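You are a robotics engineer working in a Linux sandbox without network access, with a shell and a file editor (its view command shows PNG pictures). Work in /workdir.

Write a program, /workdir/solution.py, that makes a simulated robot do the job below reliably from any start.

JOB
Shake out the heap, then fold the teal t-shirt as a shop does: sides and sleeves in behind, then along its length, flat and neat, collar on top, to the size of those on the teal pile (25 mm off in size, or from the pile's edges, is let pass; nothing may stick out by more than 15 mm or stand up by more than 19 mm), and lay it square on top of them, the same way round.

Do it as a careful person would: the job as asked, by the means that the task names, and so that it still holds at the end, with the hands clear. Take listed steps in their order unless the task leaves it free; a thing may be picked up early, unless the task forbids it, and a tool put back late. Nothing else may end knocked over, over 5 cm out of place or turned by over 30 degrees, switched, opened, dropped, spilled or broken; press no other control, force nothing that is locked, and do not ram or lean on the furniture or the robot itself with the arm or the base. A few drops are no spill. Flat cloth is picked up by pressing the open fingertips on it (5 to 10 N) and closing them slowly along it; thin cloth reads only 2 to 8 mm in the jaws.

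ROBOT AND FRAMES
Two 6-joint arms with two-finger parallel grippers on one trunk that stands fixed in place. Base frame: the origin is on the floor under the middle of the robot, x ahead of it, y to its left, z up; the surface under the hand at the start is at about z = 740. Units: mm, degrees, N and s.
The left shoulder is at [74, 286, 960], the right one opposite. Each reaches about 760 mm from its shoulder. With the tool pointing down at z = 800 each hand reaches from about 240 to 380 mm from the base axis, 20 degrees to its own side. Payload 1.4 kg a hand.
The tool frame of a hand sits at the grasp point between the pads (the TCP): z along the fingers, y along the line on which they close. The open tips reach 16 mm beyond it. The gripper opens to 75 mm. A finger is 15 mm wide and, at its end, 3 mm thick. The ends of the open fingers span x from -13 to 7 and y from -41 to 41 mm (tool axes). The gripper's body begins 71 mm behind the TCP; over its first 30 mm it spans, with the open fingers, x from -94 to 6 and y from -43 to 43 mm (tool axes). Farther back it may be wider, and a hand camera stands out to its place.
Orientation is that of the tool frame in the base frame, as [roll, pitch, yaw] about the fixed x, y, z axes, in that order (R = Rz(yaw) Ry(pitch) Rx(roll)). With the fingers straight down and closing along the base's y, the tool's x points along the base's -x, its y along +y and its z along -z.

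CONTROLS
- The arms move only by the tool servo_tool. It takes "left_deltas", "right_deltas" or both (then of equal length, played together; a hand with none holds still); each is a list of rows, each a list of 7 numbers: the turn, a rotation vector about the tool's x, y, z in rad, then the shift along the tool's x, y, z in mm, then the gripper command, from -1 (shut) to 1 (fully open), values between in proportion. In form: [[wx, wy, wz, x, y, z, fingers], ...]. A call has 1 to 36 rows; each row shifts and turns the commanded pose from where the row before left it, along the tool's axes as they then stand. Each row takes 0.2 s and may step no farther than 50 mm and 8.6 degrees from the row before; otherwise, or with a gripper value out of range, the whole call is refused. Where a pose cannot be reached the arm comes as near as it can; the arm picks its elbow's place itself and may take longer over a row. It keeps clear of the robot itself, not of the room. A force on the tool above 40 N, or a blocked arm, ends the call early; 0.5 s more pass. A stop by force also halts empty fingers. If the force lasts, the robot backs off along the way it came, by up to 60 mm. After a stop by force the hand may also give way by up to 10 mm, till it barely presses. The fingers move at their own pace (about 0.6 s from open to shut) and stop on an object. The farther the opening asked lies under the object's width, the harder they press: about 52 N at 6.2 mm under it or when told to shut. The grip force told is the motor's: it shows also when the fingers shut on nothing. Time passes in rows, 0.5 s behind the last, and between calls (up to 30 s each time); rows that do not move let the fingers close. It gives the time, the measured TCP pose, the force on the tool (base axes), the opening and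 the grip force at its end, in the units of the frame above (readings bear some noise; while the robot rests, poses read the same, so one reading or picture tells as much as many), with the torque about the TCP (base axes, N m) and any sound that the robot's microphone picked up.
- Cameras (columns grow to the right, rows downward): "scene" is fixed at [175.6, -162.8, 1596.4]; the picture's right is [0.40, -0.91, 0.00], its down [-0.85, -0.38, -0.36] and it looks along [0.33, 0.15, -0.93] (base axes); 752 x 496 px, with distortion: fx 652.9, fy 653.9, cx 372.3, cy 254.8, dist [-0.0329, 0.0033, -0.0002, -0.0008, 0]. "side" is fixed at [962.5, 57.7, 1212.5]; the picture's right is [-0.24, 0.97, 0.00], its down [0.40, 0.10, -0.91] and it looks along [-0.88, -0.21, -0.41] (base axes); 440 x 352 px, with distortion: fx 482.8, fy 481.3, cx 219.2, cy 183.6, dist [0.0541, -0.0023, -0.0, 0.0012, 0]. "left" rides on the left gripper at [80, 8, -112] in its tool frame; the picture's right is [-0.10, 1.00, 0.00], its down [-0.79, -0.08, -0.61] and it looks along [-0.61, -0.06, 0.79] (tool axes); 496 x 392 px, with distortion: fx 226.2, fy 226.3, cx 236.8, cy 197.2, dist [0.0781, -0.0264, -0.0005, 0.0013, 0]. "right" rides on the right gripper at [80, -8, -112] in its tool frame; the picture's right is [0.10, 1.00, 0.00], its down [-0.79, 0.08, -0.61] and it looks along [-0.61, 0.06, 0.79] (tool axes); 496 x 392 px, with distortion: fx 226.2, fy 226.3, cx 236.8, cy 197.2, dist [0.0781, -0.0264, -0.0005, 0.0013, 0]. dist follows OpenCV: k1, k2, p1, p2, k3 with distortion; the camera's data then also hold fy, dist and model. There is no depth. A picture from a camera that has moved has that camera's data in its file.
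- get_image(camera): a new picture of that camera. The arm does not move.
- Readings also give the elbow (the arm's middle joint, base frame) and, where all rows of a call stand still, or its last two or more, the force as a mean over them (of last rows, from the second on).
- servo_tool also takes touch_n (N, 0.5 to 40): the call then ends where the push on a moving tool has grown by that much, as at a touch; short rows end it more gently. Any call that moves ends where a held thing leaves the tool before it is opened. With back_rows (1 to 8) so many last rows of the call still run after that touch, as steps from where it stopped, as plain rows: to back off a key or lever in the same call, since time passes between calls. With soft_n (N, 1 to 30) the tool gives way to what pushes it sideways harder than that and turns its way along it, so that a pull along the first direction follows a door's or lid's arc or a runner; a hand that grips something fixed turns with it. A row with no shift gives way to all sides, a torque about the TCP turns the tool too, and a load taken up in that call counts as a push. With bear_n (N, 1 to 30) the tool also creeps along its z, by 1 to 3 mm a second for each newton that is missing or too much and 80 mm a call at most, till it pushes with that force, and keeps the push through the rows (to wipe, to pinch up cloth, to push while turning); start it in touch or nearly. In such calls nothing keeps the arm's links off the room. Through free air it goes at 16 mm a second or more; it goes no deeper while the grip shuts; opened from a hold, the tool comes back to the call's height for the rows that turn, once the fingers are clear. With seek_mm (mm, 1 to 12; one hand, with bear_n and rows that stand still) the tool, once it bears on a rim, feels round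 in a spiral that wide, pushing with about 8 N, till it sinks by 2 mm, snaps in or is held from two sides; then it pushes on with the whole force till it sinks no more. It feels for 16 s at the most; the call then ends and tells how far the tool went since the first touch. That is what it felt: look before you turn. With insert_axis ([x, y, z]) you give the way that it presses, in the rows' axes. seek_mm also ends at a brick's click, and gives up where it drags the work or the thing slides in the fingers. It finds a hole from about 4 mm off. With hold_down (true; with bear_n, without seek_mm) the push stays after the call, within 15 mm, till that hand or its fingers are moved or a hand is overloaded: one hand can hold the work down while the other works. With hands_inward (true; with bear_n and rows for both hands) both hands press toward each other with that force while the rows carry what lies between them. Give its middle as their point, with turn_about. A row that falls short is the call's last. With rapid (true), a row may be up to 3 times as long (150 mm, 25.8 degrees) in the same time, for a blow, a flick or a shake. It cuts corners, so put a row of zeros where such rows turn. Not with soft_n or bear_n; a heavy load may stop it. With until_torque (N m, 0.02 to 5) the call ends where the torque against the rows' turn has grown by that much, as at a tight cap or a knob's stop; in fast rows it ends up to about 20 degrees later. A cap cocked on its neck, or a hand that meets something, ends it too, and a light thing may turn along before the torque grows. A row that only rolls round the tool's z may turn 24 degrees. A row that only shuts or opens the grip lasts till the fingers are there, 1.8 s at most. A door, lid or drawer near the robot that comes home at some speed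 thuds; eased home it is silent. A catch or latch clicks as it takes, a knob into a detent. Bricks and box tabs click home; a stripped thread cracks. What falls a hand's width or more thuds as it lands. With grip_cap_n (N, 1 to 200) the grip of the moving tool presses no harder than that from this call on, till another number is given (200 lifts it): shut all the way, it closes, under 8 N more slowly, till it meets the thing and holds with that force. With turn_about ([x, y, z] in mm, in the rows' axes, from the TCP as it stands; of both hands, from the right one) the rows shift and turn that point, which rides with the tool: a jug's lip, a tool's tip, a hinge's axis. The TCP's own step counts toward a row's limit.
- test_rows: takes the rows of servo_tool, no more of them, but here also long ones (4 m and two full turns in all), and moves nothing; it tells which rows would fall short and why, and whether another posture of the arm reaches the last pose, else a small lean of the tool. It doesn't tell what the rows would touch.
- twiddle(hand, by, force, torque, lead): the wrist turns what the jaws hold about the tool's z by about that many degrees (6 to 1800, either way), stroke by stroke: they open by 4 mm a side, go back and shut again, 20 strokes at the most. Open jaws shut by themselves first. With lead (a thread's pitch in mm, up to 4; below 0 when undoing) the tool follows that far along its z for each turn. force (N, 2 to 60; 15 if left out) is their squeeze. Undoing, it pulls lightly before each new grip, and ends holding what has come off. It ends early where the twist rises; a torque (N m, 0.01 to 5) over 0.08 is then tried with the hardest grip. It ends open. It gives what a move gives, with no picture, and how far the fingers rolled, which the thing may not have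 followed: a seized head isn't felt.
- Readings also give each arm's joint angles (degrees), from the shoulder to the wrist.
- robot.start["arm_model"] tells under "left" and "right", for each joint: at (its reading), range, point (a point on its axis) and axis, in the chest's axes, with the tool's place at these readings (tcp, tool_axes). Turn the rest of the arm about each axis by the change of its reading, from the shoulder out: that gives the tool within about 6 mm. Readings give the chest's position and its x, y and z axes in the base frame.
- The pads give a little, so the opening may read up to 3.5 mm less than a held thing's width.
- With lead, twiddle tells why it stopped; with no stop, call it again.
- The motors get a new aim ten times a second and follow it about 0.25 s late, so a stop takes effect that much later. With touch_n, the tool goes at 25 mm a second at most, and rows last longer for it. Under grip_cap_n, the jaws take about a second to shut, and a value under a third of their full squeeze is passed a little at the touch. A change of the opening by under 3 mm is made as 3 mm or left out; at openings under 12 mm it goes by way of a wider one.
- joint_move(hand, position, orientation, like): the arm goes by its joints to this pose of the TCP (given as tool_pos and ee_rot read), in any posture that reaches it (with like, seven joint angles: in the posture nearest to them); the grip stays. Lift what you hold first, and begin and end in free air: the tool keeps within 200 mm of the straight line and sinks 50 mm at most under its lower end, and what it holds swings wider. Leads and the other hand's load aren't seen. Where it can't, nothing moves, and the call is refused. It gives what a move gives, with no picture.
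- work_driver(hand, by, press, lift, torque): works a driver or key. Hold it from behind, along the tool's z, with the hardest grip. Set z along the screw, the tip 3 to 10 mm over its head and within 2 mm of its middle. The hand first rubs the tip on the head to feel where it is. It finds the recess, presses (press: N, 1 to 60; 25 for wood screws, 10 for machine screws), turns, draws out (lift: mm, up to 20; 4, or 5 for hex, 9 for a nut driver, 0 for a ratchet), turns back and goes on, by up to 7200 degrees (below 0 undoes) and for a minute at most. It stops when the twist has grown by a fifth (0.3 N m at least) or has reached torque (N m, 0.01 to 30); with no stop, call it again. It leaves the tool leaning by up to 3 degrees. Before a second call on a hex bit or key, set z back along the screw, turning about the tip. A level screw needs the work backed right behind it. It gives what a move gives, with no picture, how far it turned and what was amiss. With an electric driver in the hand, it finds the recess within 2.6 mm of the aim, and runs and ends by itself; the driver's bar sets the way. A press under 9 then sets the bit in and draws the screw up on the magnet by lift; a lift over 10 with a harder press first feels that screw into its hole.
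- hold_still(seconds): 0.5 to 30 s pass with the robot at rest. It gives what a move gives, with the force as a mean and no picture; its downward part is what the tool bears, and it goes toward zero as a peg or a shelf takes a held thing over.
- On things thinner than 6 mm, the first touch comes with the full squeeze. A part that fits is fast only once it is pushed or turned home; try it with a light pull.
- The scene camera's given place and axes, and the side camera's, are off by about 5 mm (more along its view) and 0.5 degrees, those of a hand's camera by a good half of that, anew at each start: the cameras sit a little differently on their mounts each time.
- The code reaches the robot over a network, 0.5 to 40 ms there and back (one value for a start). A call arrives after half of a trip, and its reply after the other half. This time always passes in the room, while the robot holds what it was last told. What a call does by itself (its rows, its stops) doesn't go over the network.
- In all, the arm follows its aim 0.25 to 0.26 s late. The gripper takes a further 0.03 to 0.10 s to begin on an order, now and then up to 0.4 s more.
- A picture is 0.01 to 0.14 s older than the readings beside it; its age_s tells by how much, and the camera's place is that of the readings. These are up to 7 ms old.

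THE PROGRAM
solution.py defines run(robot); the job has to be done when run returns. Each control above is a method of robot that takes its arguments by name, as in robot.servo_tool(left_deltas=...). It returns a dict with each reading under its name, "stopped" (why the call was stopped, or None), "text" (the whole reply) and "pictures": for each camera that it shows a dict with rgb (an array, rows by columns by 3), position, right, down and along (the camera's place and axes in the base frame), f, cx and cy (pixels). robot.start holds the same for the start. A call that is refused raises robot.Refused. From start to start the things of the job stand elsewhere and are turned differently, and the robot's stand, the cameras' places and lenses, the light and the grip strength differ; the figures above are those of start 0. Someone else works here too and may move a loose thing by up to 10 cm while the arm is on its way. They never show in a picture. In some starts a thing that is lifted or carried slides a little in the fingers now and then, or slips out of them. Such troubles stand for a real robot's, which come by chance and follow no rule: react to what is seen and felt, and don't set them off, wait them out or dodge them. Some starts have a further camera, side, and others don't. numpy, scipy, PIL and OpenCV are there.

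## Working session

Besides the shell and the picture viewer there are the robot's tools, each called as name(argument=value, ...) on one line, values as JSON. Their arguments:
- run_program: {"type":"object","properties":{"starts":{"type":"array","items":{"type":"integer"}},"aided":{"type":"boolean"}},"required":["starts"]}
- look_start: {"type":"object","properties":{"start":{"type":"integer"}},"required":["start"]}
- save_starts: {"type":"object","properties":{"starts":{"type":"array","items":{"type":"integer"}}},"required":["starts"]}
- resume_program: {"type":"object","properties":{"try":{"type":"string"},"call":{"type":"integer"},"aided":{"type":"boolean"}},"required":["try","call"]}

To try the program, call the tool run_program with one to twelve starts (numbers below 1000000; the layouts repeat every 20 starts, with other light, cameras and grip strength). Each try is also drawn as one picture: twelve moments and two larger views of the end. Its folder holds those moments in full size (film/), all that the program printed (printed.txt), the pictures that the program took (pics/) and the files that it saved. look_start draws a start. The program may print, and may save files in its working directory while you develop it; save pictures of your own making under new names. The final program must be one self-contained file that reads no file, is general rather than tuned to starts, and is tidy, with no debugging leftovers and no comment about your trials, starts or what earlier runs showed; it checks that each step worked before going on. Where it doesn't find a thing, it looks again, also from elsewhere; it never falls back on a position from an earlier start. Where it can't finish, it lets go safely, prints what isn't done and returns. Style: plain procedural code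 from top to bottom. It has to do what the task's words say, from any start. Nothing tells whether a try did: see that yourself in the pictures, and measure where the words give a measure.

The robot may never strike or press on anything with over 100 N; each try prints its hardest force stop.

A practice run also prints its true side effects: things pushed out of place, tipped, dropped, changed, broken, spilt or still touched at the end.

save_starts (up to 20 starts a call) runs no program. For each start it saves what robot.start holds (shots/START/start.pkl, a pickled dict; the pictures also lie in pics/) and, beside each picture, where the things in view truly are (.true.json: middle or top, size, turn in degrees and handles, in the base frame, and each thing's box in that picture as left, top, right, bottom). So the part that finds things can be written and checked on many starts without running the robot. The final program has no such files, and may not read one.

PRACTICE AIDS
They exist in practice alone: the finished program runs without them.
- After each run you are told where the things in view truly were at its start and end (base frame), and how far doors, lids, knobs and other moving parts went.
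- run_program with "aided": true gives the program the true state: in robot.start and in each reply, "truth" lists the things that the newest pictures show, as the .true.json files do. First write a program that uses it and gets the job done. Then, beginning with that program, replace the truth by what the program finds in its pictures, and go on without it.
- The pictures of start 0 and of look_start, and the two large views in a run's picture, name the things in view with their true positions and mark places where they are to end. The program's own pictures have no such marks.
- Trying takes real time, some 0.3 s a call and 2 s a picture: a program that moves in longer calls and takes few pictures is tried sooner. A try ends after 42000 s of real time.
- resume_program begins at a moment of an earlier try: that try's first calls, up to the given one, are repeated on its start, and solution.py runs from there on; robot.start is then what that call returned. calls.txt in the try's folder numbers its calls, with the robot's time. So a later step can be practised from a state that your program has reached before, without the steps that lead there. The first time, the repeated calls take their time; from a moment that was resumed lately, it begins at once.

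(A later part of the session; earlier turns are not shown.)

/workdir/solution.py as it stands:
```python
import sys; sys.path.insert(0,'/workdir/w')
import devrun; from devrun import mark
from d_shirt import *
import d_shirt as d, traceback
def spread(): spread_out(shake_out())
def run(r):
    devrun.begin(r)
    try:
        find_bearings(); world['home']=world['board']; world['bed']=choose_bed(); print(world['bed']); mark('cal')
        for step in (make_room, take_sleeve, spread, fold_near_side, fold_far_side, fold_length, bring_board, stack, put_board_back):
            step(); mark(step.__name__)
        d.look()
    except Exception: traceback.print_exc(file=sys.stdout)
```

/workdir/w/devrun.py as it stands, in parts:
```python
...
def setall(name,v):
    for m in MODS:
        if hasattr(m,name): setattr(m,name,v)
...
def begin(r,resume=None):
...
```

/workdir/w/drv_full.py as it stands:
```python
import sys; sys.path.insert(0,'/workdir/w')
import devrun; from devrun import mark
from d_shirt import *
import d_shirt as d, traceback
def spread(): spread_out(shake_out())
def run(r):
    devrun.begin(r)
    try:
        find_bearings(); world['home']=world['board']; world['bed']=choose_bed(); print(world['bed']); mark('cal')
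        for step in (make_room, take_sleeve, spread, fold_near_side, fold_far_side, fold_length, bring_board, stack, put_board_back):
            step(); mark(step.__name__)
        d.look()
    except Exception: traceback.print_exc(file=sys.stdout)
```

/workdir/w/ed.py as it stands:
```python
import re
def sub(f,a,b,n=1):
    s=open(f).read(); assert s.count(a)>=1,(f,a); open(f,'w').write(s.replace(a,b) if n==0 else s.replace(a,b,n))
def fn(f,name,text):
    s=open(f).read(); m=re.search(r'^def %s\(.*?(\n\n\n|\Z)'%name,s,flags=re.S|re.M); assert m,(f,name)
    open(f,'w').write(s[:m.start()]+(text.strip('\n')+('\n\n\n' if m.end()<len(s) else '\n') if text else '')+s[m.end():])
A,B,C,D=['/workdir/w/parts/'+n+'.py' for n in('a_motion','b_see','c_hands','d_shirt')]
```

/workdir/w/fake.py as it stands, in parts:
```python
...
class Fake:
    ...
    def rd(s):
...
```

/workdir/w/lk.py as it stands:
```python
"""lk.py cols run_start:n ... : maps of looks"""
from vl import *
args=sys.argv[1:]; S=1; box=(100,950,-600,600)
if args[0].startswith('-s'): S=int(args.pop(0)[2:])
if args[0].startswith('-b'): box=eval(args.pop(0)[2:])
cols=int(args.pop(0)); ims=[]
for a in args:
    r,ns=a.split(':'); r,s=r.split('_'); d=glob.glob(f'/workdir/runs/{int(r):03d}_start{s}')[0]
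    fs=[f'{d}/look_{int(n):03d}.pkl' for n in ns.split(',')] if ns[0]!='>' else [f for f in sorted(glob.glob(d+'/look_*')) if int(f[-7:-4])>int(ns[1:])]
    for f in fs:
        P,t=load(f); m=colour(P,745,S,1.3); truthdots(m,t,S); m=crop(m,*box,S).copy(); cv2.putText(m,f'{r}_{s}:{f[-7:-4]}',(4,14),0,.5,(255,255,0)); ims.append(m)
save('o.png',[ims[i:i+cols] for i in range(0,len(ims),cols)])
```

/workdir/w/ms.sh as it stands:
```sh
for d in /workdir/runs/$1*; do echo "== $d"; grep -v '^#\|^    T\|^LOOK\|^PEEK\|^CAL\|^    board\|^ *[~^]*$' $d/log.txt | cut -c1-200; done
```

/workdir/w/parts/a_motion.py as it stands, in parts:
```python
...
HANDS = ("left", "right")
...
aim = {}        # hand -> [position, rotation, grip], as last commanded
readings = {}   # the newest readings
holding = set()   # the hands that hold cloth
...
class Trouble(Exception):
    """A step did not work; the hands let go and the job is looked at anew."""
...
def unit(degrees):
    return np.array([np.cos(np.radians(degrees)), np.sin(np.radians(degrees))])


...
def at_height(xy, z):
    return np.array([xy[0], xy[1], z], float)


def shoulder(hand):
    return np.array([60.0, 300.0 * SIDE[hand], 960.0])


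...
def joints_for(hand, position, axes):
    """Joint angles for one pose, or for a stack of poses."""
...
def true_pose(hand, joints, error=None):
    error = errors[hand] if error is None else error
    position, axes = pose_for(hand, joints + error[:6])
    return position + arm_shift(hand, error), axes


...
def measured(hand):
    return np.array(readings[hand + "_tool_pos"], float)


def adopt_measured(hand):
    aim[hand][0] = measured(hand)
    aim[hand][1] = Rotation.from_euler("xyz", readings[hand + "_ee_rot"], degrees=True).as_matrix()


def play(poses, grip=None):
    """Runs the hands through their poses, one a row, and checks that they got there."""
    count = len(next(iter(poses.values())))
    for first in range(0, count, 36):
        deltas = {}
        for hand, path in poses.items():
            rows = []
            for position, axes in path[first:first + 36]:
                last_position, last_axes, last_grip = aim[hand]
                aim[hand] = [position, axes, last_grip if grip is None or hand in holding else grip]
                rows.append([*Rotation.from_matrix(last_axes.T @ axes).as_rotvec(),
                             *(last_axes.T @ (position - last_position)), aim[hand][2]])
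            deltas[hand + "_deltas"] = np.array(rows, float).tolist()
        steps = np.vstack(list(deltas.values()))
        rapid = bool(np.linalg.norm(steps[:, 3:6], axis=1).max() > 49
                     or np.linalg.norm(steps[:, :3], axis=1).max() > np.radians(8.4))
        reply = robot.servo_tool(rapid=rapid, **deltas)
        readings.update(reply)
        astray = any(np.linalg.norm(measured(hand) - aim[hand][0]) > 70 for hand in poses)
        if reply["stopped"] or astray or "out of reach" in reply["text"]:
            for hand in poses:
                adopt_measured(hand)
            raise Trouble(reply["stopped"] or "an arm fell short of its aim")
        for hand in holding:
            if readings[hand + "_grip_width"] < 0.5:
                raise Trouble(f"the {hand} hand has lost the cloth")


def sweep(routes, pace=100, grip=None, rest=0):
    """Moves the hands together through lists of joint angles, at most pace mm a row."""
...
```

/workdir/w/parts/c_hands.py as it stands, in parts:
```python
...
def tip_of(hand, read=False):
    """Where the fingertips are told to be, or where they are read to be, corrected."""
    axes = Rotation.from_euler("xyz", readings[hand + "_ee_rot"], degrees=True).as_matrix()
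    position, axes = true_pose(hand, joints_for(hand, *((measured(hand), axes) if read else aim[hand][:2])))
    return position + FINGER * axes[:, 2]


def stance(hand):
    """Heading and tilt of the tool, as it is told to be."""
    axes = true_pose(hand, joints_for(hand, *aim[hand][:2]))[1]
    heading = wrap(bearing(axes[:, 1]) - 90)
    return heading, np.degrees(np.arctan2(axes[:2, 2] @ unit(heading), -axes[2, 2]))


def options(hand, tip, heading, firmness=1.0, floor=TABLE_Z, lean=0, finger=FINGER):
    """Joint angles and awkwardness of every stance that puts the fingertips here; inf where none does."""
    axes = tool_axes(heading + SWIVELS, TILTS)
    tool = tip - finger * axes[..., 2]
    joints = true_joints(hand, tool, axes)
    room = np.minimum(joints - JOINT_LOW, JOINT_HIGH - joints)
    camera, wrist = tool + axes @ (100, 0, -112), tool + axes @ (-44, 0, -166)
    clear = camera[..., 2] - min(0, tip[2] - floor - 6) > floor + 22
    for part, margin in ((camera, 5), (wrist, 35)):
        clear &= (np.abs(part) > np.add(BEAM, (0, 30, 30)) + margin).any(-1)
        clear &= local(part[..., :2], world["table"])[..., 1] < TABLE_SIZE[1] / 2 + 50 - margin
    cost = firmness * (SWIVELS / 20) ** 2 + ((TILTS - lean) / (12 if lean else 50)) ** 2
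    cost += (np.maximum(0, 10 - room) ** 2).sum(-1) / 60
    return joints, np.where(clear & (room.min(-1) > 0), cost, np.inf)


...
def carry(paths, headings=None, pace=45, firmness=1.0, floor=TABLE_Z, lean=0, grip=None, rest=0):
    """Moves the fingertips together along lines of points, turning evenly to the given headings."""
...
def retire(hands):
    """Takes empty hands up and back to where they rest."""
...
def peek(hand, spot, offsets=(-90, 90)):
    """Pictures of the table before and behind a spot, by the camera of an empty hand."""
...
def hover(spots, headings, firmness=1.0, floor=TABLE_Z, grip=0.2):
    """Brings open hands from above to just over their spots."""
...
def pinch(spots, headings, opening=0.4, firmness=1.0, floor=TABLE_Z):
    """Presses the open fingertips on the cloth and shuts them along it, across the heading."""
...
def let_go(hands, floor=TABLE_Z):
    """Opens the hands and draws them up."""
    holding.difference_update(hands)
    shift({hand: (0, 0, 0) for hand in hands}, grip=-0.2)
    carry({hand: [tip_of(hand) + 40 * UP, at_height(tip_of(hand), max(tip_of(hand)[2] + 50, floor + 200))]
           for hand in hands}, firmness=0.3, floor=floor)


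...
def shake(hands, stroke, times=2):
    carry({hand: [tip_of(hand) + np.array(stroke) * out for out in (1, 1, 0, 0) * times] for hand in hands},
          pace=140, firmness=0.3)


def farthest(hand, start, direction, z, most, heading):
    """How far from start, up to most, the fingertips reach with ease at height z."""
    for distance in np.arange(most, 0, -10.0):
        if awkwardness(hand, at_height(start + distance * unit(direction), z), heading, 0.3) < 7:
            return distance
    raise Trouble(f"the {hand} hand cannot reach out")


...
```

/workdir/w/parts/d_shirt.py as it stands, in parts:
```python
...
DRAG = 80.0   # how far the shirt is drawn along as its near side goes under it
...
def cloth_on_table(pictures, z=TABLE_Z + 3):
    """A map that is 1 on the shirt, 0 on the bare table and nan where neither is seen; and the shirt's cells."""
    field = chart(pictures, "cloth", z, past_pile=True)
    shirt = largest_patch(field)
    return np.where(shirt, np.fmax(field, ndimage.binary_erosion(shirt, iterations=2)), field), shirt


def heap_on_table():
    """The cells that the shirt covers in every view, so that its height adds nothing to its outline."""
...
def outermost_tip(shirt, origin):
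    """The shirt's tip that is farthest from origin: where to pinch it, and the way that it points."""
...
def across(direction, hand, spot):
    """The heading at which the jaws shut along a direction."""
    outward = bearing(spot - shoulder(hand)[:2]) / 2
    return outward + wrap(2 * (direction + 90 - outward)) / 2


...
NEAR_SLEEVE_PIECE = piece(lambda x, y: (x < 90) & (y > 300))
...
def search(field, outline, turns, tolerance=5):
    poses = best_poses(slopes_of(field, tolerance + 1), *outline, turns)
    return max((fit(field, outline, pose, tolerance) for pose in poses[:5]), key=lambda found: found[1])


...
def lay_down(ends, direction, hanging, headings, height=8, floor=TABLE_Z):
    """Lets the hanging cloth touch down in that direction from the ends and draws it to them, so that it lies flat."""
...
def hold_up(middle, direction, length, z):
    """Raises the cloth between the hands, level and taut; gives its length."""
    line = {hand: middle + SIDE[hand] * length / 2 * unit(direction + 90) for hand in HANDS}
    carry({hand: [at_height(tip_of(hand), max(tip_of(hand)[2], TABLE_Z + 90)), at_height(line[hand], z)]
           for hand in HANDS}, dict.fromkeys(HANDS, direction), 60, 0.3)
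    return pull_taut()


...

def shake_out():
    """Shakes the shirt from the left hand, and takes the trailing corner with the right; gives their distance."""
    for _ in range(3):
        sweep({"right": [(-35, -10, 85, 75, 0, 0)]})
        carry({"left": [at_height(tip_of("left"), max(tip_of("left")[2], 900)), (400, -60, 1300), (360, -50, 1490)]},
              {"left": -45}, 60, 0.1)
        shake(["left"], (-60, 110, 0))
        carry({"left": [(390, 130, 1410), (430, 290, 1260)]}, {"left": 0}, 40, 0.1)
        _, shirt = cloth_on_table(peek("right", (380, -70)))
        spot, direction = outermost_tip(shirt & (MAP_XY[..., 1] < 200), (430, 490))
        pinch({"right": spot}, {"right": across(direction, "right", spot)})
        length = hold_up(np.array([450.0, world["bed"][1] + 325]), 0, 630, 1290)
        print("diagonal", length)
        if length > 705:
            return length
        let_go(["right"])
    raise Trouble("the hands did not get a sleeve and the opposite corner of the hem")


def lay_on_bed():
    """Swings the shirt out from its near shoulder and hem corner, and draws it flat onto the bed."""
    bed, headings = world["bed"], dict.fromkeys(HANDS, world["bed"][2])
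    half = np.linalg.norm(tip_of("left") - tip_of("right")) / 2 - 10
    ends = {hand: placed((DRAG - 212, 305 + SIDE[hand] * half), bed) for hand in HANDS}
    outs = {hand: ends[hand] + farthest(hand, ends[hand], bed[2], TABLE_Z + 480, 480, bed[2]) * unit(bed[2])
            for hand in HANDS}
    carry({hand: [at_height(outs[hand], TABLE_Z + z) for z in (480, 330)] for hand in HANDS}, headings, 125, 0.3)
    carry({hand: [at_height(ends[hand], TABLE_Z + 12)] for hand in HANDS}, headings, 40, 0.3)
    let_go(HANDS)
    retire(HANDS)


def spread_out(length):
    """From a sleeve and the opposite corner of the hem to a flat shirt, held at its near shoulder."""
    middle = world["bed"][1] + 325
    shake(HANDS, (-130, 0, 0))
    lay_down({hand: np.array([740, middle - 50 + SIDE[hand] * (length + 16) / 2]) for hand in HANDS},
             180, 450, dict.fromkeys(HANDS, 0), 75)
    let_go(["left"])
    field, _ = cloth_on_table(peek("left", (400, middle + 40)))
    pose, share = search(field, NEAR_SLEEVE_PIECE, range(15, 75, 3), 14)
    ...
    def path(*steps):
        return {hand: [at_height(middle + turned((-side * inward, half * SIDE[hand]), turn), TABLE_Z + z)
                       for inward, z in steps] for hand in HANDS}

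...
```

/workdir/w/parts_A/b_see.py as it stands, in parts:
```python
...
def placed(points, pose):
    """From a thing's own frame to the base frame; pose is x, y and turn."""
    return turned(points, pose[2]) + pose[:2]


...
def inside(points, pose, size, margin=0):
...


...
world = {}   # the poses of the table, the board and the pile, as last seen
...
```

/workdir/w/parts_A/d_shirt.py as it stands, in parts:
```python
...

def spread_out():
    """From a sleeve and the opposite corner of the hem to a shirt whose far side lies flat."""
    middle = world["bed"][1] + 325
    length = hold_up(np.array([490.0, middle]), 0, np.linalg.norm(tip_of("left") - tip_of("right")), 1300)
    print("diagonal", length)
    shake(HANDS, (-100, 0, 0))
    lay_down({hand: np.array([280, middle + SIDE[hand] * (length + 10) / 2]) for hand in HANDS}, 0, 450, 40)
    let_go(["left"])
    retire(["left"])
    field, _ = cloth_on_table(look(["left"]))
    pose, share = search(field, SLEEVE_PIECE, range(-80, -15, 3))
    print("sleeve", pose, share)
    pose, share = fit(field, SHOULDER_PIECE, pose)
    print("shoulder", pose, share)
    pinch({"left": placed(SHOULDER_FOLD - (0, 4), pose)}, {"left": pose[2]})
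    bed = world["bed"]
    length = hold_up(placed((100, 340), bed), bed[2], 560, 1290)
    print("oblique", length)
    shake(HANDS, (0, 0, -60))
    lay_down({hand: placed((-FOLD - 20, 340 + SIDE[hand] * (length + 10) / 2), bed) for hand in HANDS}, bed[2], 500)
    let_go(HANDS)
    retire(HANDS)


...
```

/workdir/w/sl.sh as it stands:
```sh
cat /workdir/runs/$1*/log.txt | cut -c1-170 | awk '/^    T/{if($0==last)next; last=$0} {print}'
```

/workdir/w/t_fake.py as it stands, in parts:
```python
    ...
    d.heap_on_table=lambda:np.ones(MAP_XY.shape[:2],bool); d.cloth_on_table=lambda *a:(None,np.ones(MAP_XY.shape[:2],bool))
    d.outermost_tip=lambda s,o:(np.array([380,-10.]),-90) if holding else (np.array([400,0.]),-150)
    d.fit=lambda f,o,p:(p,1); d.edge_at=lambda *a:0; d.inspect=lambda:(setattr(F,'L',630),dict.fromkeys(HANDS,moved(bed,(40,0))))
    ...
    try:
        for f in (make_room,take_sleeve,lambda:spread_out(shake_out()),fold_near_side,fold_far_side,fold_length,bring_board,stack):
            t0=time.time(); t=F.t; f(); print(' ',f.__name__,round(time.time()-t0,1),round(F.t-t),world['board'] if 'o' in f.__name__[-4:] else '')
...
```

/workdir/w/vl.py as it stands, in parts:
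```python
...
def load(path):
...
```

View /workdir/w/o.png

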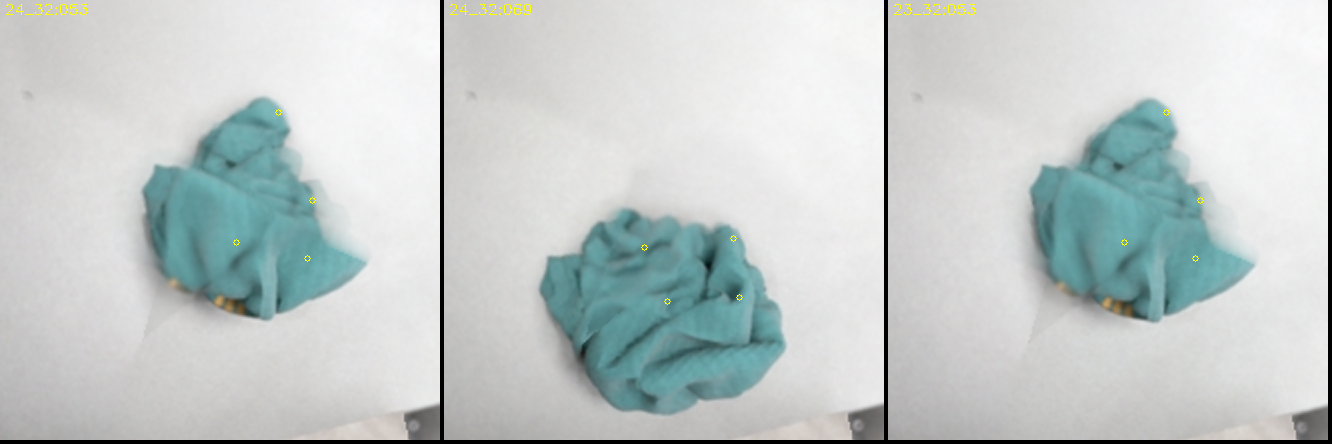

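View /workdir/runs/024_start27/film.png

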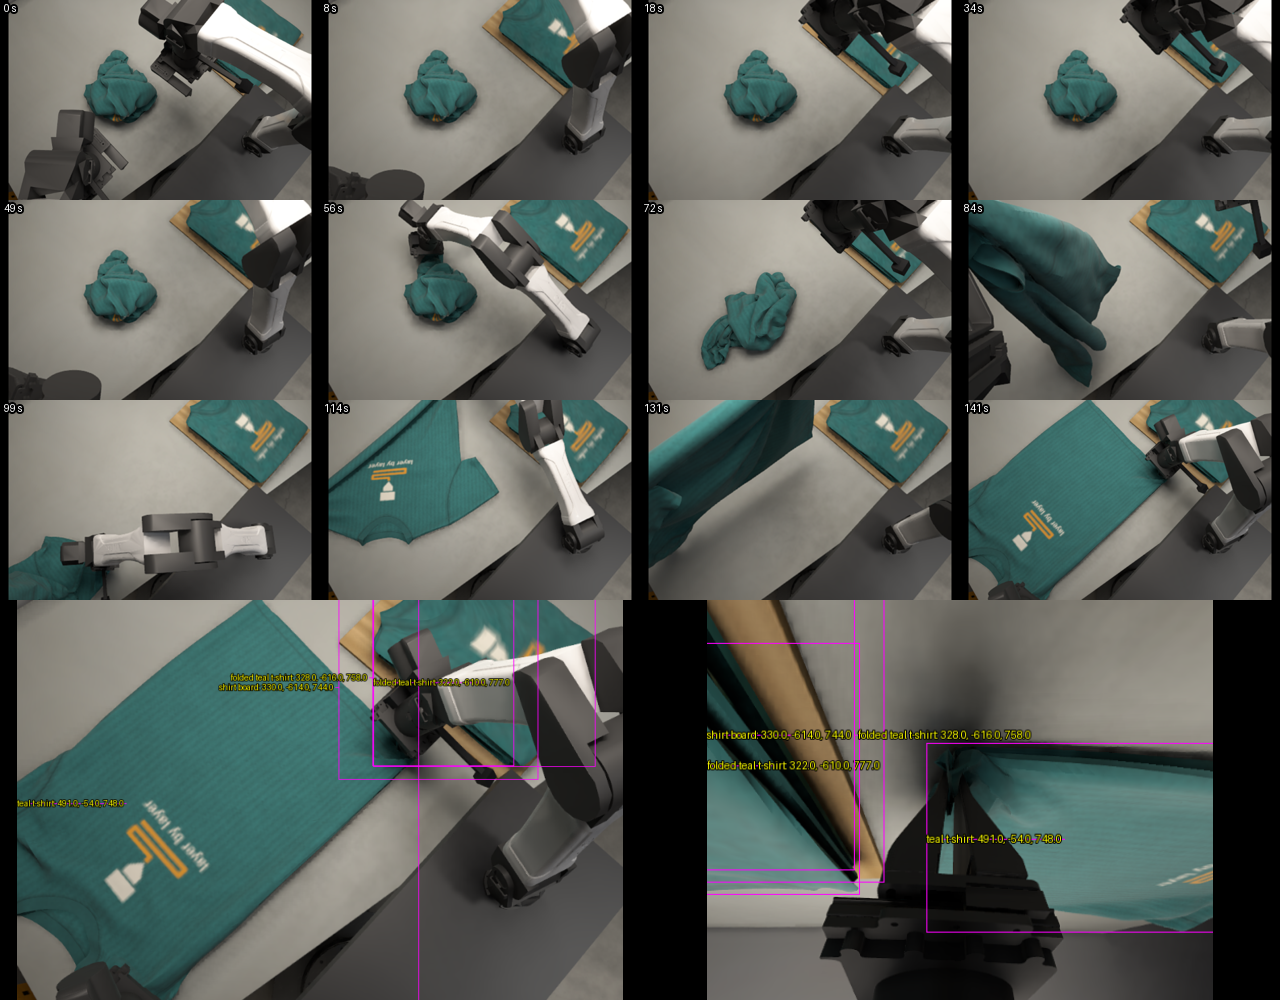

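```bash
cd /workdir/w && python3 - <<'E'
from vl import *
for r,n in (('024_start27',98),('023_start32',95),('019_start20',99),('019_start20',100)):
    try: S=pickle.load(open(f'/workdir/runs/{r}/st/{n}.pkl','rb'))
    except Exception as e: continue
    aim.update(S['aim']); errors.update(S['errors'])
    for h in HANDS:
        p,R,_=aim[h]; tp,tR=true_pose(h,joints_for(h,p,R)); print(r,n,h,p,'cam read',p+R@(100,0,-112),'cam true',tp+tR@(100,0,-112),np.array(stance(h)),joints_for(h,p,R),errors[h][:6])
E
```

```text
024_start27 98 left [299.3 187.1 766.1] cam read [169.8 186.9 842. ] cam true [169.4 191.5 840.9] [-1. 18.] [-25.1  15.  143.7   4.6   6.3 -25.5] [-0.7 -0.8  0.   1.1  1.1  1.8]
024_start27 98 right [ 288.5 -402.1  770.3] cam read [ 160.1 -391.8  847.4] cam true [ 169.3 -392.5  854.5] [-1. 12.] [-25.2  12.3 145.6   6.    6.7 -19. ] [ 0.4  0.3 -0.2  5.  -1.9 -4.3]
023_start32 95 left [359.2 381.  773.1] cam read [214.3 379.9 812.3] cam true [221.7 376.6 811.1] [ 0. 30.] [ 16.4  14.7 148.3 -15.6  -6.5  15.9] [ 0.5 -0.2 -0.4  4.3 -1.9 -1.1]
023_start32 95 right [ 273.5 -248.6  765.9] cam read [ 172.9 -250.1  877.2] cam true [ 166.2 -246.6  872.6] [0. 3.] [ 12.4  20.1 136.6  23.1  -1.1  10.2] [-0.2  0.7  0.  -3.5  0.5  1.9]
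019_start20 99 left [328.5 239.  761.2] cam read [193.5 261.5 822.9] cam true [193.3 257.8 822.4] [-8. 24.] [-13.6  15.  147.7  -6.6   2.1  -3.2] [-0.1 -0.6 -0.3  0.9  0.2 -1.9]
019_start20 99 right [ 246.6 -383.8  761.2] cam read [ 168.9 -370.3  889. ] cam true [ 168.7 -373.8  888.1] [-8. -9.] [-19.7  27.1 131.   31.7  -2.7 -10.8] [ 0.3 -0.4 -0.4 -0.1  0.9 -0.5]
019_start20 100 left [328.5 239.  761.2] cam read [193.5 261.5 822.9] cam true [193.3 257.8 822.4] [-8. 24.] [-13.6  15.  147.7  -6.6   2.1  -3.2] [-0.1 -0.6 -0.3  0.9  0.2 -1.9]
019_start20 100 right [ 246.6 -383.8  761.2] cam read [ 168.9 -370.3  889. ] cam true [ 168.7 -373.8  888.1] [-8. -9.] [-19.7  27.1 131.   31.7  -2.7 -10.8] [ 0.3 -0.4 -0.4 -0.1  0.9 -0.5]
```

```bash
cd /workdir/w && cat > e1.py <<'E'
from ed import *
sub(C,'((camera, 5), (wrist, 35))','((camera, 22), (wrist, 35))')
sub(C,'np.add(BEAM, (0, 30, 30)) + margin','np.add(BEAM, (0, 30, 20)) + margin')
sub(A,'''        astray = any(np.linalg.norm(measured(hand) - aim[hand][0]) > 70 for hand in poses)
        if reply["stopped"] or astray or "out of reach" in reply["text"]:
            for hand in poses:
                adopt_measured(hand)
            raise Trouble(reply["stopped"] or "an arm fell short of its aim")
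''','''        astray = any(np.linalg.norm(measured(hand) - aim[hand][0]) > 70 for hand in poses)
        for hand in poses:
            if reply["stopped"] or astray or f"{hand} hand out of reach" in reply["text"]:
                adopt_measured(hand)
        if reply["stopped"] or astray:
            raise Trouble(reply["stopped"] or "an arm fell short of its aim")
''')
fn(D,'take_sleeve','''
def pinch_tip(hand, shirt, origin):
    spot, direction = outermost_tip(shirt, origin)
    pinch({hand: spot}, {hand: across(direction, hand, spot)})


def take_heap():
    """Takes the shirt by its outermost tip, with the left hand if that reaches it."""
    shirt = heap_on_table()
    middle = MAP_XY[shirt].mean(0)
    shirt &= np.min([np.linalg.norm(MAP_XY - shoulder(hand)[:2], axis=-1) for hand in HANDS], axis=0) < 680
    shirt &= inside(MAP_XY, world["table"], TABLE_SIZE, 15) & (MAP_XY[..., 0] > 250)
    spot, _ = outermost_tip(shirt, middle)
    pinch_tip("left" if np.linalg.norm(spot - shoulder("left")[:2]) < 650 else "right", shirt, middle)


def hand_over():
    """The right hand trails the shirt to the left, where the left hand takes the same tip."""
    carry({"right": [at_height(tip_of("right"), max(tip_of("right")[2], 900)), (420, -200, 1400), (420, -170, 1100),
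                     (420, 120, TABLE_Z + 50), (420, 170, TABLE_Z + 15)]}, {"right": 45}, 60, 0.1)
    let_go(["right"])
    retire(["right"])
    pinch_tip("left", heap_on_table(), (420, -400))
''')
fn(D,'shake_out','''
def shake_out():
    """Shakes the shirt from the left hand, and takes the trailing corner with the right; gives their distance."""
    sweep({"right": [(-35, -10, 85, 75, 0, 0)]})
    for trail in ([(390, 130, 1410), (430, 290, 1260)], [(390, 60, 1140), (430, 290, 1020)]):
        carry({"left": [at_height(tip_of("left"), max(tip_of("left")[2], 900)), (400, -60, 1300), (360, -50, 1490)]},
              {"left": -45}, 60, 0.1)
        shake(["left"], (-60, 110, 0))
        carry({"left": trail}, {"left": 0}, 40, 0.1)
        _, shirt = cloth_on_table(peek("right", (380, -70)))
        if MAP_XY[shirt][:, 1].min() < 150:
            pinch_tip("right", shirt & (MAP_XY[..., 1] < 200), (430, 490))
            return hold_up(np.array([450.0, world["bed"][1] + 325]), 0, min(gap(), 630), 1290)
        sweep({"right": [(-35, -10, 85, 75, 0, 0)]})
    raise Trouble("the shirt does not hang down from the hand")


def open_shoulder():
    """Regrips till the hands hold a sleeve and the opposite corner of the hem, and lays the other shoulder open."""
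    for attempt in range(10):
        if "left" not in holding:
            retire(["left"])
            hand_over()
        length = shake_out()
        print("diagonal", length)
        if length < 705:
            let_go(["right" if length > 600 and attempt % 3 < 2 else "left"])
            continue
        middle = world["bed"][1] + 325
        shake(HANDS, (-130, 0, 0))
        lay_down({hand: np.array([740, middle - 50 + SIDE[hand] * (length + 16) / 2]) for hand in HANDS},
                 180, 450, dict.fromkeys(HANDS, 0), 75)
        let_go(["left"])
        field, _ = cloth_on_table(peek("left", (400, middle + 40)))
        pose, share = search(field, NEAR_SLEEVE_PIECE, range(27, 64, 3), 14)
        print("shoulder", pose, share)
        if share > 0.55:
            return pose
    raise Trouble("the shirt would not open")
''')
fn(D,'lay_on_bed','''
def lay_on_bed():
    """Lifts the shirt by a shoulder and a corner of the hem, swings it out and draws it flat onto the bed."""
    bed, headings = world["bed"], dict.fromkeys(HANDS, world["bed"][2])
    half = hold_up(placed((20, 305), bed), bed[2], 545, 1310) / 2 + 8
    print("line", 2 * half - 16)
    shake(HANDS, (-130, 0, 0))
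    ends = {hand: placed((DRAG - 212, 305 + SIDE[hand] * half), bed) for hand in HANDS}
    outs = {hand: ends[hand] + farthest(hand, ends[hand], bed[2], TABLE_Z + 560, 520, bed[2]) * unit(bed[2])
            for hand in HANDS}
    print("outs", outs, ends)
    carry({hand: [at_height(outs[hand], TABLE_Z + z) for z in (560, 330)] for hand in HANDS}, headings, 125, 0.3)
    carry({hand: [at_height(ends[hand], TABLE_Z + 12)] for hand in HANDS}, headings, 40, 0.3)
    let_go(HANDS)
    retire(HANDS)
''')
fn(D,'spread_out','''
def spread_out():
    """From a heap to a flat shirt."""
    take_heap()
    pose = open_shoulder()
    pinch({"left": placed((-208, 598), pose)}, {"left": pose[2]})
    lay_on_bed()
''')
s=open('t_fake.py').read()
s=s.replace("take_sleeve,lambda:spread_out(shake_out())","spread_out").replace("(np.array([400,0.]),-150)","(np.array([400,150.]),90) if o[1]==-400 else (np.array([560,-250.]),-30)")
open('t_fake.py','w').write(s)
s=open('drv_full.py').read()
s=s.replace("def spread(): spread_out(shake_out())\n","").replace("take_sleeve, spread,","spread_out,")
open('drv_full.py','w').write(s)
E
python3 e1.py; cp drv_full.py ../solution.py; python3 t_fake.py 20 24 27 32 39 2>&1 | grep -v '^  [a-z<]\|^tuck\|^diag\|^shou\|^line\|^near\|^strip\|^pack\|^board'| cut -c1-200
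```

```text
== 20 [ 554.4 -423.   -14.6] [ 405. -410.   -7.]
outs {'left': array([744.4, 155. ]), 'right': array([ 751.4, -444.6])} {'left': array([347.4, 203.7]), 'right': array([ 274.9, -386.1])}
== 24 [ 535.8 -423.8  -12. ] [ 420. -420.   -2.]
outs {'left': array([748.8, 170.2]), 'right': array([ 758.1, -423.1])} {'left': array([309.1, 185.5]), 'right': array([ 288.4, -406.7])}
== 27 [ 521.7 -416.4  -12. ] [ 430. -420.    0.]
outs {'left': array([748., 180.]), 'right': array([ 778., -410.])} {'left': array([298., 180.]), 'right': array([ 298., -410.])}
== 32 [ 648.3 -148.8   14.1] [ 440. -250.    2.]
outs {'left': array([776.8, 362.5]), 'right': array([ 747.5, -229.6])} {'left': array([287.1, 345.4]), 'right': array([ 307.7, -245. ])}
== 39 [ 664.4 -174.6   11.9] [ 445. -250.    3.]
outs {'left': array([760.9, 371.5]), 'right': array([ 772.2, -227. ])} {'left': array([281.6, 346.4]), 'right': array([ 312.9, -251.1])}
```

run_program(starts=[32,25], aided=true)

```text
start 32: the program ran to its end; ended at 187 s after 137 calls; force stops 0; side effects: shirt board was pushed out of place; picture: runs/025_start32/film.png
truly, at the start (base frame, mm): teal t-shirt middle [468.0, 49.0, 784.0], its own corners (two of the hem, then the upper outer ends) [[500.0, -40.0, 744.0], [448.0, 55.0, 742.0], [610.0, 3.0, 752.0], [428.0, -33.0, 741.0]], the middle of its top edge [472.0, 163.0, 745.0], 12% lying open
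truly, at the end (base frame, mm): teal t-shirt middle [466.0, 97.0, 745.0], its own corners (two of the hem, then the upper outer ends) [[389.0, -250.0, 742.0], [618.0, -267.0, 742.0], [776.0, 261.0, 750.0], [465.0, 283.0, 741.0]], the middle of its top edge [420.0, 393.0, 742.0], 71% lying open; folded teal t-shirt middle [523.0, -472.0, 777.0], turned -77.0 degrees; folded teal t-shirt middle [530.0, -476.0, 758.0], turned -80.0 degrees
truly, parts that move: smoked cupboard door turns from 0 (shut) to 110 (open) degrees: 0 at the start, 0 to 0 on the way, 0 at the end

start 25: the program ran to its end; ended at 212 s after 143 calls; force stops 0; side effects: shirt board was pushed out of place; picture: runs/025_start25/film.png
truly, at the start (base frame, mm): teal t-shirt middle [487.0, -131.0, 784.0], its own corners (two of the hem, then the upper outer ends) [[493.0, -37.0, 744.0], [504.0, -144.0, 742.0], [375.0, -33.0, 752.0], [557.0, -72.0, 741.0]], the middle of its top edge [440.0, -235.0, 745.0], 12% lying open
truly, at the end (base frame, mm): teal t-shirt middle [424.0, -49.0, 748.0], its own corners (two of the hem, then the upper outer ends) [[403.0, -404.0, 742.0], [448.0, -402.0, 742.0], [403.0, 145.0, 745.0], [470.0, 150.0, 741.0]], the middle of its top edge [440.0, 246.0, 742.0], 51% lying open
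truly, parts that move: smoked cupboard door turns from 0 (shut) to 110 (open) degrees: 0 at the start, 0 to 0 on the way, 0 at the end
```

```bash
cd /workdir; sh w/ms.sh 025; python3 w/lk.py 3 '25_32:>75' '25_25:>75'
```

```text
== /workdir/runs/025_start25
[ 430. -410.    0.]
MARK cal 22 23:23:43
MARK make_room 46 23:24:25
diagonal 791.5585982777569
shoulder [ 944.6 -371.4   48.1] 0.9108910891089109
line 593.8473802598905
outs {'left': array([778. , 199.9]), 'right': array([ 748. , -409.9])} {'left': array([298. , 199.9]), 'right': array([ 298. , -409.9])}
MARK spread_out 99 23:35:36
inspect [ 503.2 -388.8   -1.3] 0.9193548387096774 [ 538.9 -399.     3.6] 1.0 print 0.3704115684093437
tuck {'left': array([312., 228.]), 'right': array([ 346., -404.])} [array([316.6, 216.6, 752. ]), array([ 348.9, -393.1,  753.5])] [ 3.1 15.   3.1 30. ]
MARK fold_near_side 117 23:38:29
inspect [ 413.8 -405.    -3. ] 0.967741935483871 [ 460.  -408.5    2.9] 1.0 print 0.39265850945494996
near fold too wide by {'left': 5.0, 'right': -37.0}
tuck {'left': array([555.1, 235.2]), 'right': array([ 524.9, -404.9])} [array([558.6, 233.2, 757.7]), array([ 521.5, -406. ,  755. ])] [-2.7  0.  -2.7  0. ]
MARK fold_far_side 135 23:40:43
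strip [ 402.1 -409.2   -2.4] 0.5654008438818565 [(-42, 0), (-34, 0), (-22, 0), (-18, 1), (-10, -1), (2, -4)] 3.0 3.0
   !! left hand out of reach, approached as far as the arm can: row 6 (row 6: the arm would meet the other arm; short by 34.0 mm and 0.0 degrees)
   !! right hand out of reach, approached as far as the arm can: row 6 (row 6: the arm would meet the other arm; short by 36.0 mm and 1.0 degrees)
Traceback (most recent call last):
  File "solution.py", line 10, in run
    step(); mark(step.__name__)
  File "/workdir/w/parts/d_shirt.py", line 302, in fold_length
    pinch({"left": placed((near + 18, CREASE), pose), "right": placed((far - 18, CREASE), pose)},
  File "/workdir/w/parts/c_hands.py", line 119, in pinch
    hover(spots, headings, firmness, floor, opening)
  File "/workdir/w/parts/c_hands.py", line 113, in hover
    sweep({hand: route[:3] for hand, route in routes.items()}, grip=grip)
  File "/workdir/w/parts/a_motion.py", line 166, in sweep
    play({hand: path + path[-1:] * rest for hand, path in poses.items()}, grip)
  File "/workdir/w/parts/a_motion.py", line 145, in play
    raise Trouble(reply["stopped"] or "an arm fell short of its aim")
a_motion.Trouble: an arm fell short of its aim
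== /workdir/runs/025_start32
[ 430. -260.    0.]
MARK cal 22 23:23:44
MARK make_room 58 23:24:44
diagonal 766.1335412960999
shoulder [ 928.4 -205.7   46.2] 0.8316831683168316
line 610.1233926859338
outs {'left': array([778. , 358.1]), 'right': array([ 748. , -268.1])} {'left': array([298. , 358.1]), 'right': array([ 298. , -268.1])}
MARK spread_out 112 23:35:14
inspect [ 503.6 -260.3    1.1] 1.0 [ 526.2 -259.9    1.9] 0.9795918367346939 print 0.3781979977753059
tuck {'left': array([312., 378.]), 'right': array([ 346., -254.])} [array([314.2, 376. , 753.8]), array([ 351.8, -252.5,  755.2])] [ 3.1 15.   3.1 30. ]
MARK fold_near_side 130 23:36:53
inspect [ 398.9 -263.7   -0.1] 0.7096774193548387 [ 432.7 -255.9    0.7] 1.0 print 0.3781979977753059
Traceback (most recent call last):
  File "solution.py", line 10, in run
    step(); mark(step.__name__)
  File "/workdir/w/parts/d_shirt.py", line 281, in fold_far_side
    wide = {hand: edge_at(field, frames[hand], (-FOLD, y + 120), (-FOLD, y)) for hand, y in zip(HANDS, (480, 40))}
  File "/workdir/w/parts/d_shirt.py", line 261, in edge_at
    raise Trouble("an edge of the shirt is not where it should be")
a_motion.Trouble: an edge of the shirt is not where it should be
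```

View /workdir/w/o.png

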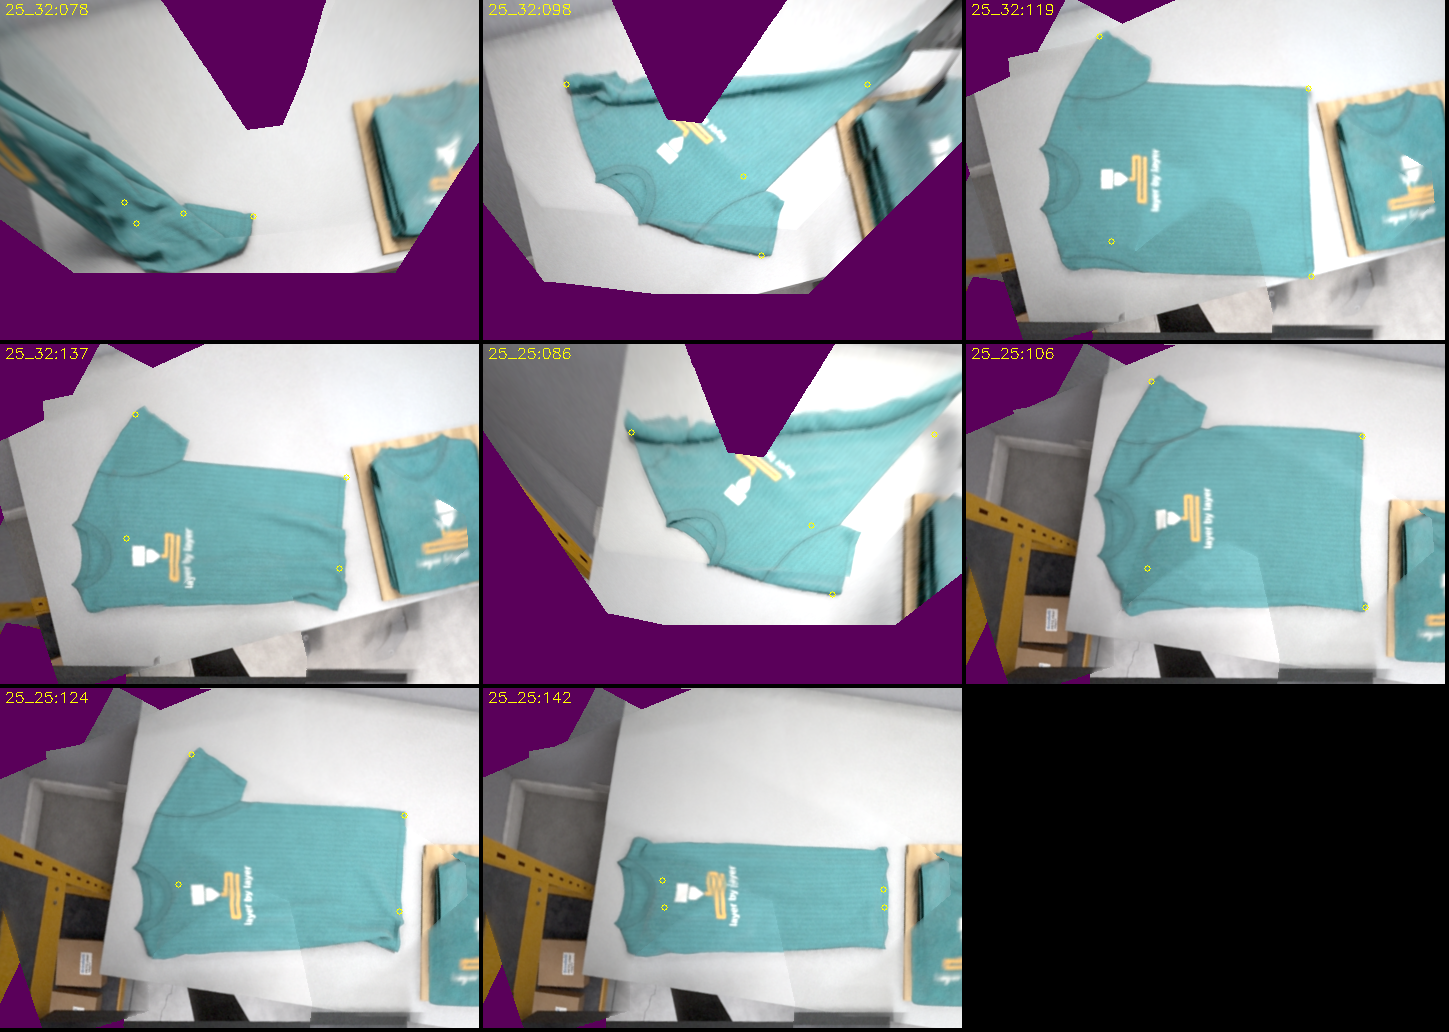

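```bash
cd /workdir && cat w/fake.py; grep -rn "test_rows" runs/*/solution.py | head -5; grep -h -i -m3 "test" runs/00[1-5]*/printed.txt | head -8 | cut -c1-400; python3 w/lk.py -s3 -b250,650,-460,330 1 '25_25:142'; sh w/sl.sh 025_start25 | sed -n '/^#125/,/^#135/p'; ls runs/025_start25/*.png
```

```text
"""a robot that just follows, to catch errors in the code"""
import sys,pickle,os; sys.path.insert(0,'/workdir/w'); sys.path.insert(0,'/workdir/w/parts')
from a_motion import *
import a_motion as c
class Fake:
    class Refused(Exception): pass
    def __init__(s,length=640):
        s.p={h:list(pose_for(h,REST[h]))+[1.] for h in HANDS}; s.t=0; s.start=s.rd(); s.L=length
    def rd(s):
        r={'stopped':None,'text':'','time_s':round(s.t,1)}
        P={h:s.p[h][0].copy() for h in HANDS}
        if len(holding)==2:
            d=P['left']-P['right']; n=np.linalg.norm(d)
            if n>s.L: P['left']-=d/n*(n-s.L)/2; P['right']+=d/n*(n-s.L)/2
        for h in HANDS:
            r[h+'_tool_pos']=P[h]; r[h+'_ee_rot']=Rotation.from_matrix(s.p[h][1]).as_euler('xyz',degrees=True); r[h+'_grip_width']=max(2.5,37.5*(s.p[h][2]+1)); r[h+'_contact_force']=[0,0,0]
        return r
    def servo_tool(s,rapid=False,**k):
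        for h in HANDS:
            for row in k.get(h+'_deltas',[]):
                assert np.linalg.norm(row[3:6])<(150 if rapid else 50) and np.degrees(np.linalg.norm(row[:3]))<(25.8 if rapid else 8.6),row
                p,A,g=s.p[h]; s.p[h]=[p+A@row[3:6],A@Rotation.from_rotvec(row[:3]).as_matrix(),row[6]]
                q=joints_for(h,*s.p[h][:2]); assert np.linalg.norm(pose_for(h,q)[0]-s.p[h][0])<.5 and (q>JOINT_LOW-4).all() and (q<JOINT_HIGH+4).all(),(h,q)
        s.t+=.5+.2*len(k.get('left_deltas') or k.get('right_deltas')); return s.rd()
runs/006_start11/solution.py:13:    print(robot.test_rows(left_deltas=[[0,0,0,0,0,0,1]]))
runs/006_start13/solution.py:13:    print(robot.test_rows(left_deltas=[[0,0,0,0,0,0,1]]))
runs/006_start23/solution.py:13:    print(robot.test_rows(left_deltas=[[0,0,0,0,0,0,1]]))
runs/006_start3/solution.py:13:    print(robot.test_rows(left_deltas=[[0,0,0,0,0,0,1]]))
runs/006_start31/solution.py:13:    print(robot.test_rows(left_deltas=[[0,0,0,0,0,0,1]]))
#125 2r 184.3s 6R  |l 544,232,840 e6,-0,13 F-3,0,1 w52.6 |r 511,-401,825 e4,2,4 F-0,-0,1 w52.8
#126 1r 185.3s 2  |l 542,229,789 e4,-3,14 F-2,0,1 w52.6 |r 510,-403,774 e3,1,6 F-1,1,0 w52.8
#127 6r 186.4s 3  |l 541,230,763 e5,-3,24 F-2,-0,7 w52.6 |r 511,-404,757 e7,0,23 F-1,1,6 w52.8
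#128 47r 191.9s 1  |l 546,226,764 e10,-8,24 F0,-0,6 w3.2 |r 516,-400,757 e11,4,23 F-0,1,9 w3.0
#129 21r 194.4s 9R  |l 345,238,1009 e1,-5,3 F1,-1,1 w3.2 |r 312,-390,1006 e0,5,-1 F2,1,1 w3.0
    T [[395, -403, 742], [327, -398, 876], [358, 151, 774], [469, 152, 742]] neck [320, 250, 920] open 0.27 top 1011.0
#131 27r 197.4s 12  |l 559,231,771 e3,-4,8 F2,-1,0 w3.2 |r 522,-406,766 e-3,1,5 F-1,1,1 w3.0
    T [[402, -406, 742], [447, -407, 742], [403, 145, 745], [470, 151, 742]] neck [442, 245, 743] open 0.5 top 773.0
tuck {'left': array([555.1, 235.2]), 'right': array([ 524.9, -404.9])} [array([558.6, 233.2, 757.7]), array([ 521.5, -406. ,  755. ])] [-2.7  0.  -2.7  0. ]
#133 9r 198.4s 1  |l 558,234,770 e3,-1,8 F-2,0,1 w30.2 |r 522,-407,767 e-3,-0,5 F-0,-0,0 w30.0
#134 8r 200.1s 5  |l 554,235,958 e-1,0,-1 F6,-1,1 w30.2 |r 523,-405,943 e-0,2,-7 F-4,0,-2 w30.0
#135 2r 201.8s 6R  |l 338,259,1116 e3,-2,5 F1,-1,2 w30.2 |r 341,-303,1113 e4,-3,2 F2,-1,2 w30.0
runs/025_start25/film.png
runs/025_start25/snap_112_side.png
runs/025_start25/snap_114_side.png
runs/025_start25/snap_130_side.png
runs/025_start25/snap_132_side.png
```

View /workdir/w/o.png

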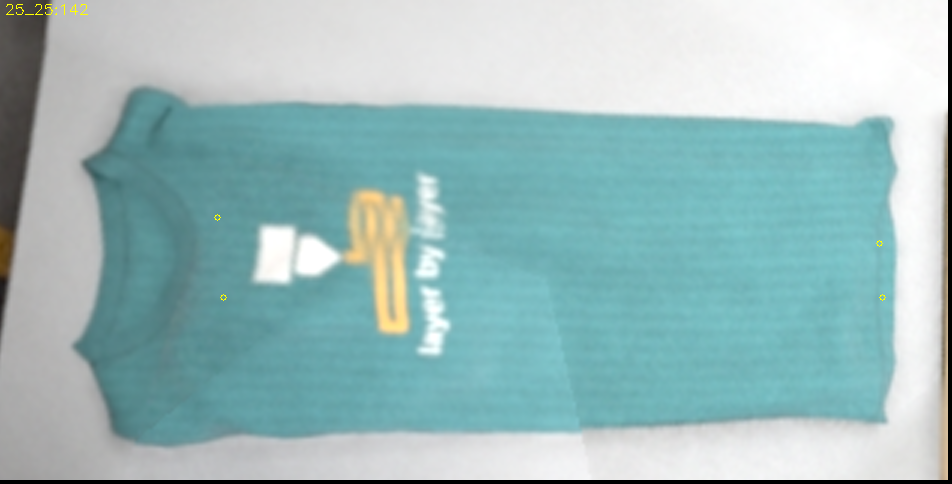

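```bash
cd /workdir && cat > w/probe.py <<'E'
"""a robot that only asks test_rows"""
from fake import *
import re
class Probe(Fake):
    def __init__(s,real):
        Fake.__init__(s,2000); s.real=real; s.base={h:[aim[h][0].copy(),aim[h][1].copy()] for h in HANDS}; s.bad=[]; s.reset()
    def reset(s):
        holding.clear(); s.bad=[]
        for h in HANDS: s.p[h]=s.base[h]+[1.]; aim[h]=s.base[h]+[1.]
        readings.update(s.rd()); s.k=0
    def servo_tool(s,rapid=False,**k):
        rows={}; n=len(next(iter(k.values()))); s.k+=1
        for h in HANDS:
            p,A=s.base[h]; q,B,g=s.p[h]
            rows[h+'_deltas']=([[*map(float,Rotation.from_matrix(A.T@B).as_rotvec()),*map(float,A.T@(q-p)),g]]+k.get(h+'_deltas',[[0]*6+[g]]*n))[:36]
        t=s.real.test_rows(**rows)['text']
        f=re.findall(r'row (\d+): (?:the arm would )?([^;]*); short by ([\d.]+)',t)
        if f: s.bad.append((s.k,n,f[0][0],f[-1][0],{x[1] for x in f},max(float(x[2]) for x in f)))
        elif 'short' in t and s.k==1 and not hasattr(s,'told'): s.told=1; print(t)
        return Fake.servo_tool(s,rapid,**k)
E
cat > solution.py <<'E'
import sys; sys.path.insert(0,'/workdir/w')
import devrun,probe,pickle,traceback
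from d_shirt import *
def run(r):
    devrun.begin(r); F=probe.Probe(r); devrun.setall('robot',F)
    W,E=pickle.load(open('/workdir/w/cal_25.pkl','rb')); world.update(W)
    for y in (-130,30):
      for x0,g in ((305,235),):
        for hl,hr in ((0,10),(15,15),(25,25),(10,30),(35,35),(-20,-20),(-30,0),(-90,0),(-90,90)):
            F.reset()
            try:
                sp={'left':np.array([x0,y]),'right':np.array([x0+g,y])}
                hover(sp,{'left':hl,'right':hr},3,grip=.4); a=np.array([stance(h) for h in HANDS]).ravel()
                carry({h:[at_height(sp[h],1140)] for h in HANDS},firmness=1,grip=-1)
                print(y,g,hl,hr,a,np.array([stance(h) for h in HANDS]).ravel(),F.bad)
            except Trouble as e: print(y,g,hl,hr,e)
    F.reset(); print(r.test_rows(left_deltas=[[0,0,0,0,-500,0,1]])['text'])
E
```

```text
(no output)
```

run_program(starts=[25], aided=true)

```text
start 25: the program ran to its end; ended at 5 s after 56 calls; force stops 0; side effects: none; picture: runs/026_start25/film.png
truly, at the start (base frame, mm): teal t-shirt middle [487.0, -131.0, 784.0], its own corners (two of the hem, then the upper outer ends) [[493.0, -37.0, 744.0], [504.0, -144.0, 742.0], [375.0, -33.0, 752.0], [557.0, -72.0, 741.0]], the middle of its top edge [440.0, -235.0, 745.0], 12% lying open
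truly, at the end (base frame, mm): teal t-shirt middle [487.0, -131.0, 784.0], its own corners (two of the hem, then the upper outer ends) [[493.0, -37.0, 744.0], [504.0, -144.0, 742.0], [375.0, -33.0, 752.0], [557.0, -72.0, 741.0]], the middle of its top edge [440.0, -235.0, 745.0], 12% lying open; folded teal t-shirt middle [339.0, -544.0, 777.0], turned -100.0 degrees; smoked cupboard door middle [-28.0, 478.0, 1228.0], turned to 0.0 degrees (shut 0.0, open 110.0)
truly, parts that move: smoked cupboard door turns from 0 (shut) to 110 (open) degrees: 0 at the start, 0 to 0 on the way, 0 at the end
```

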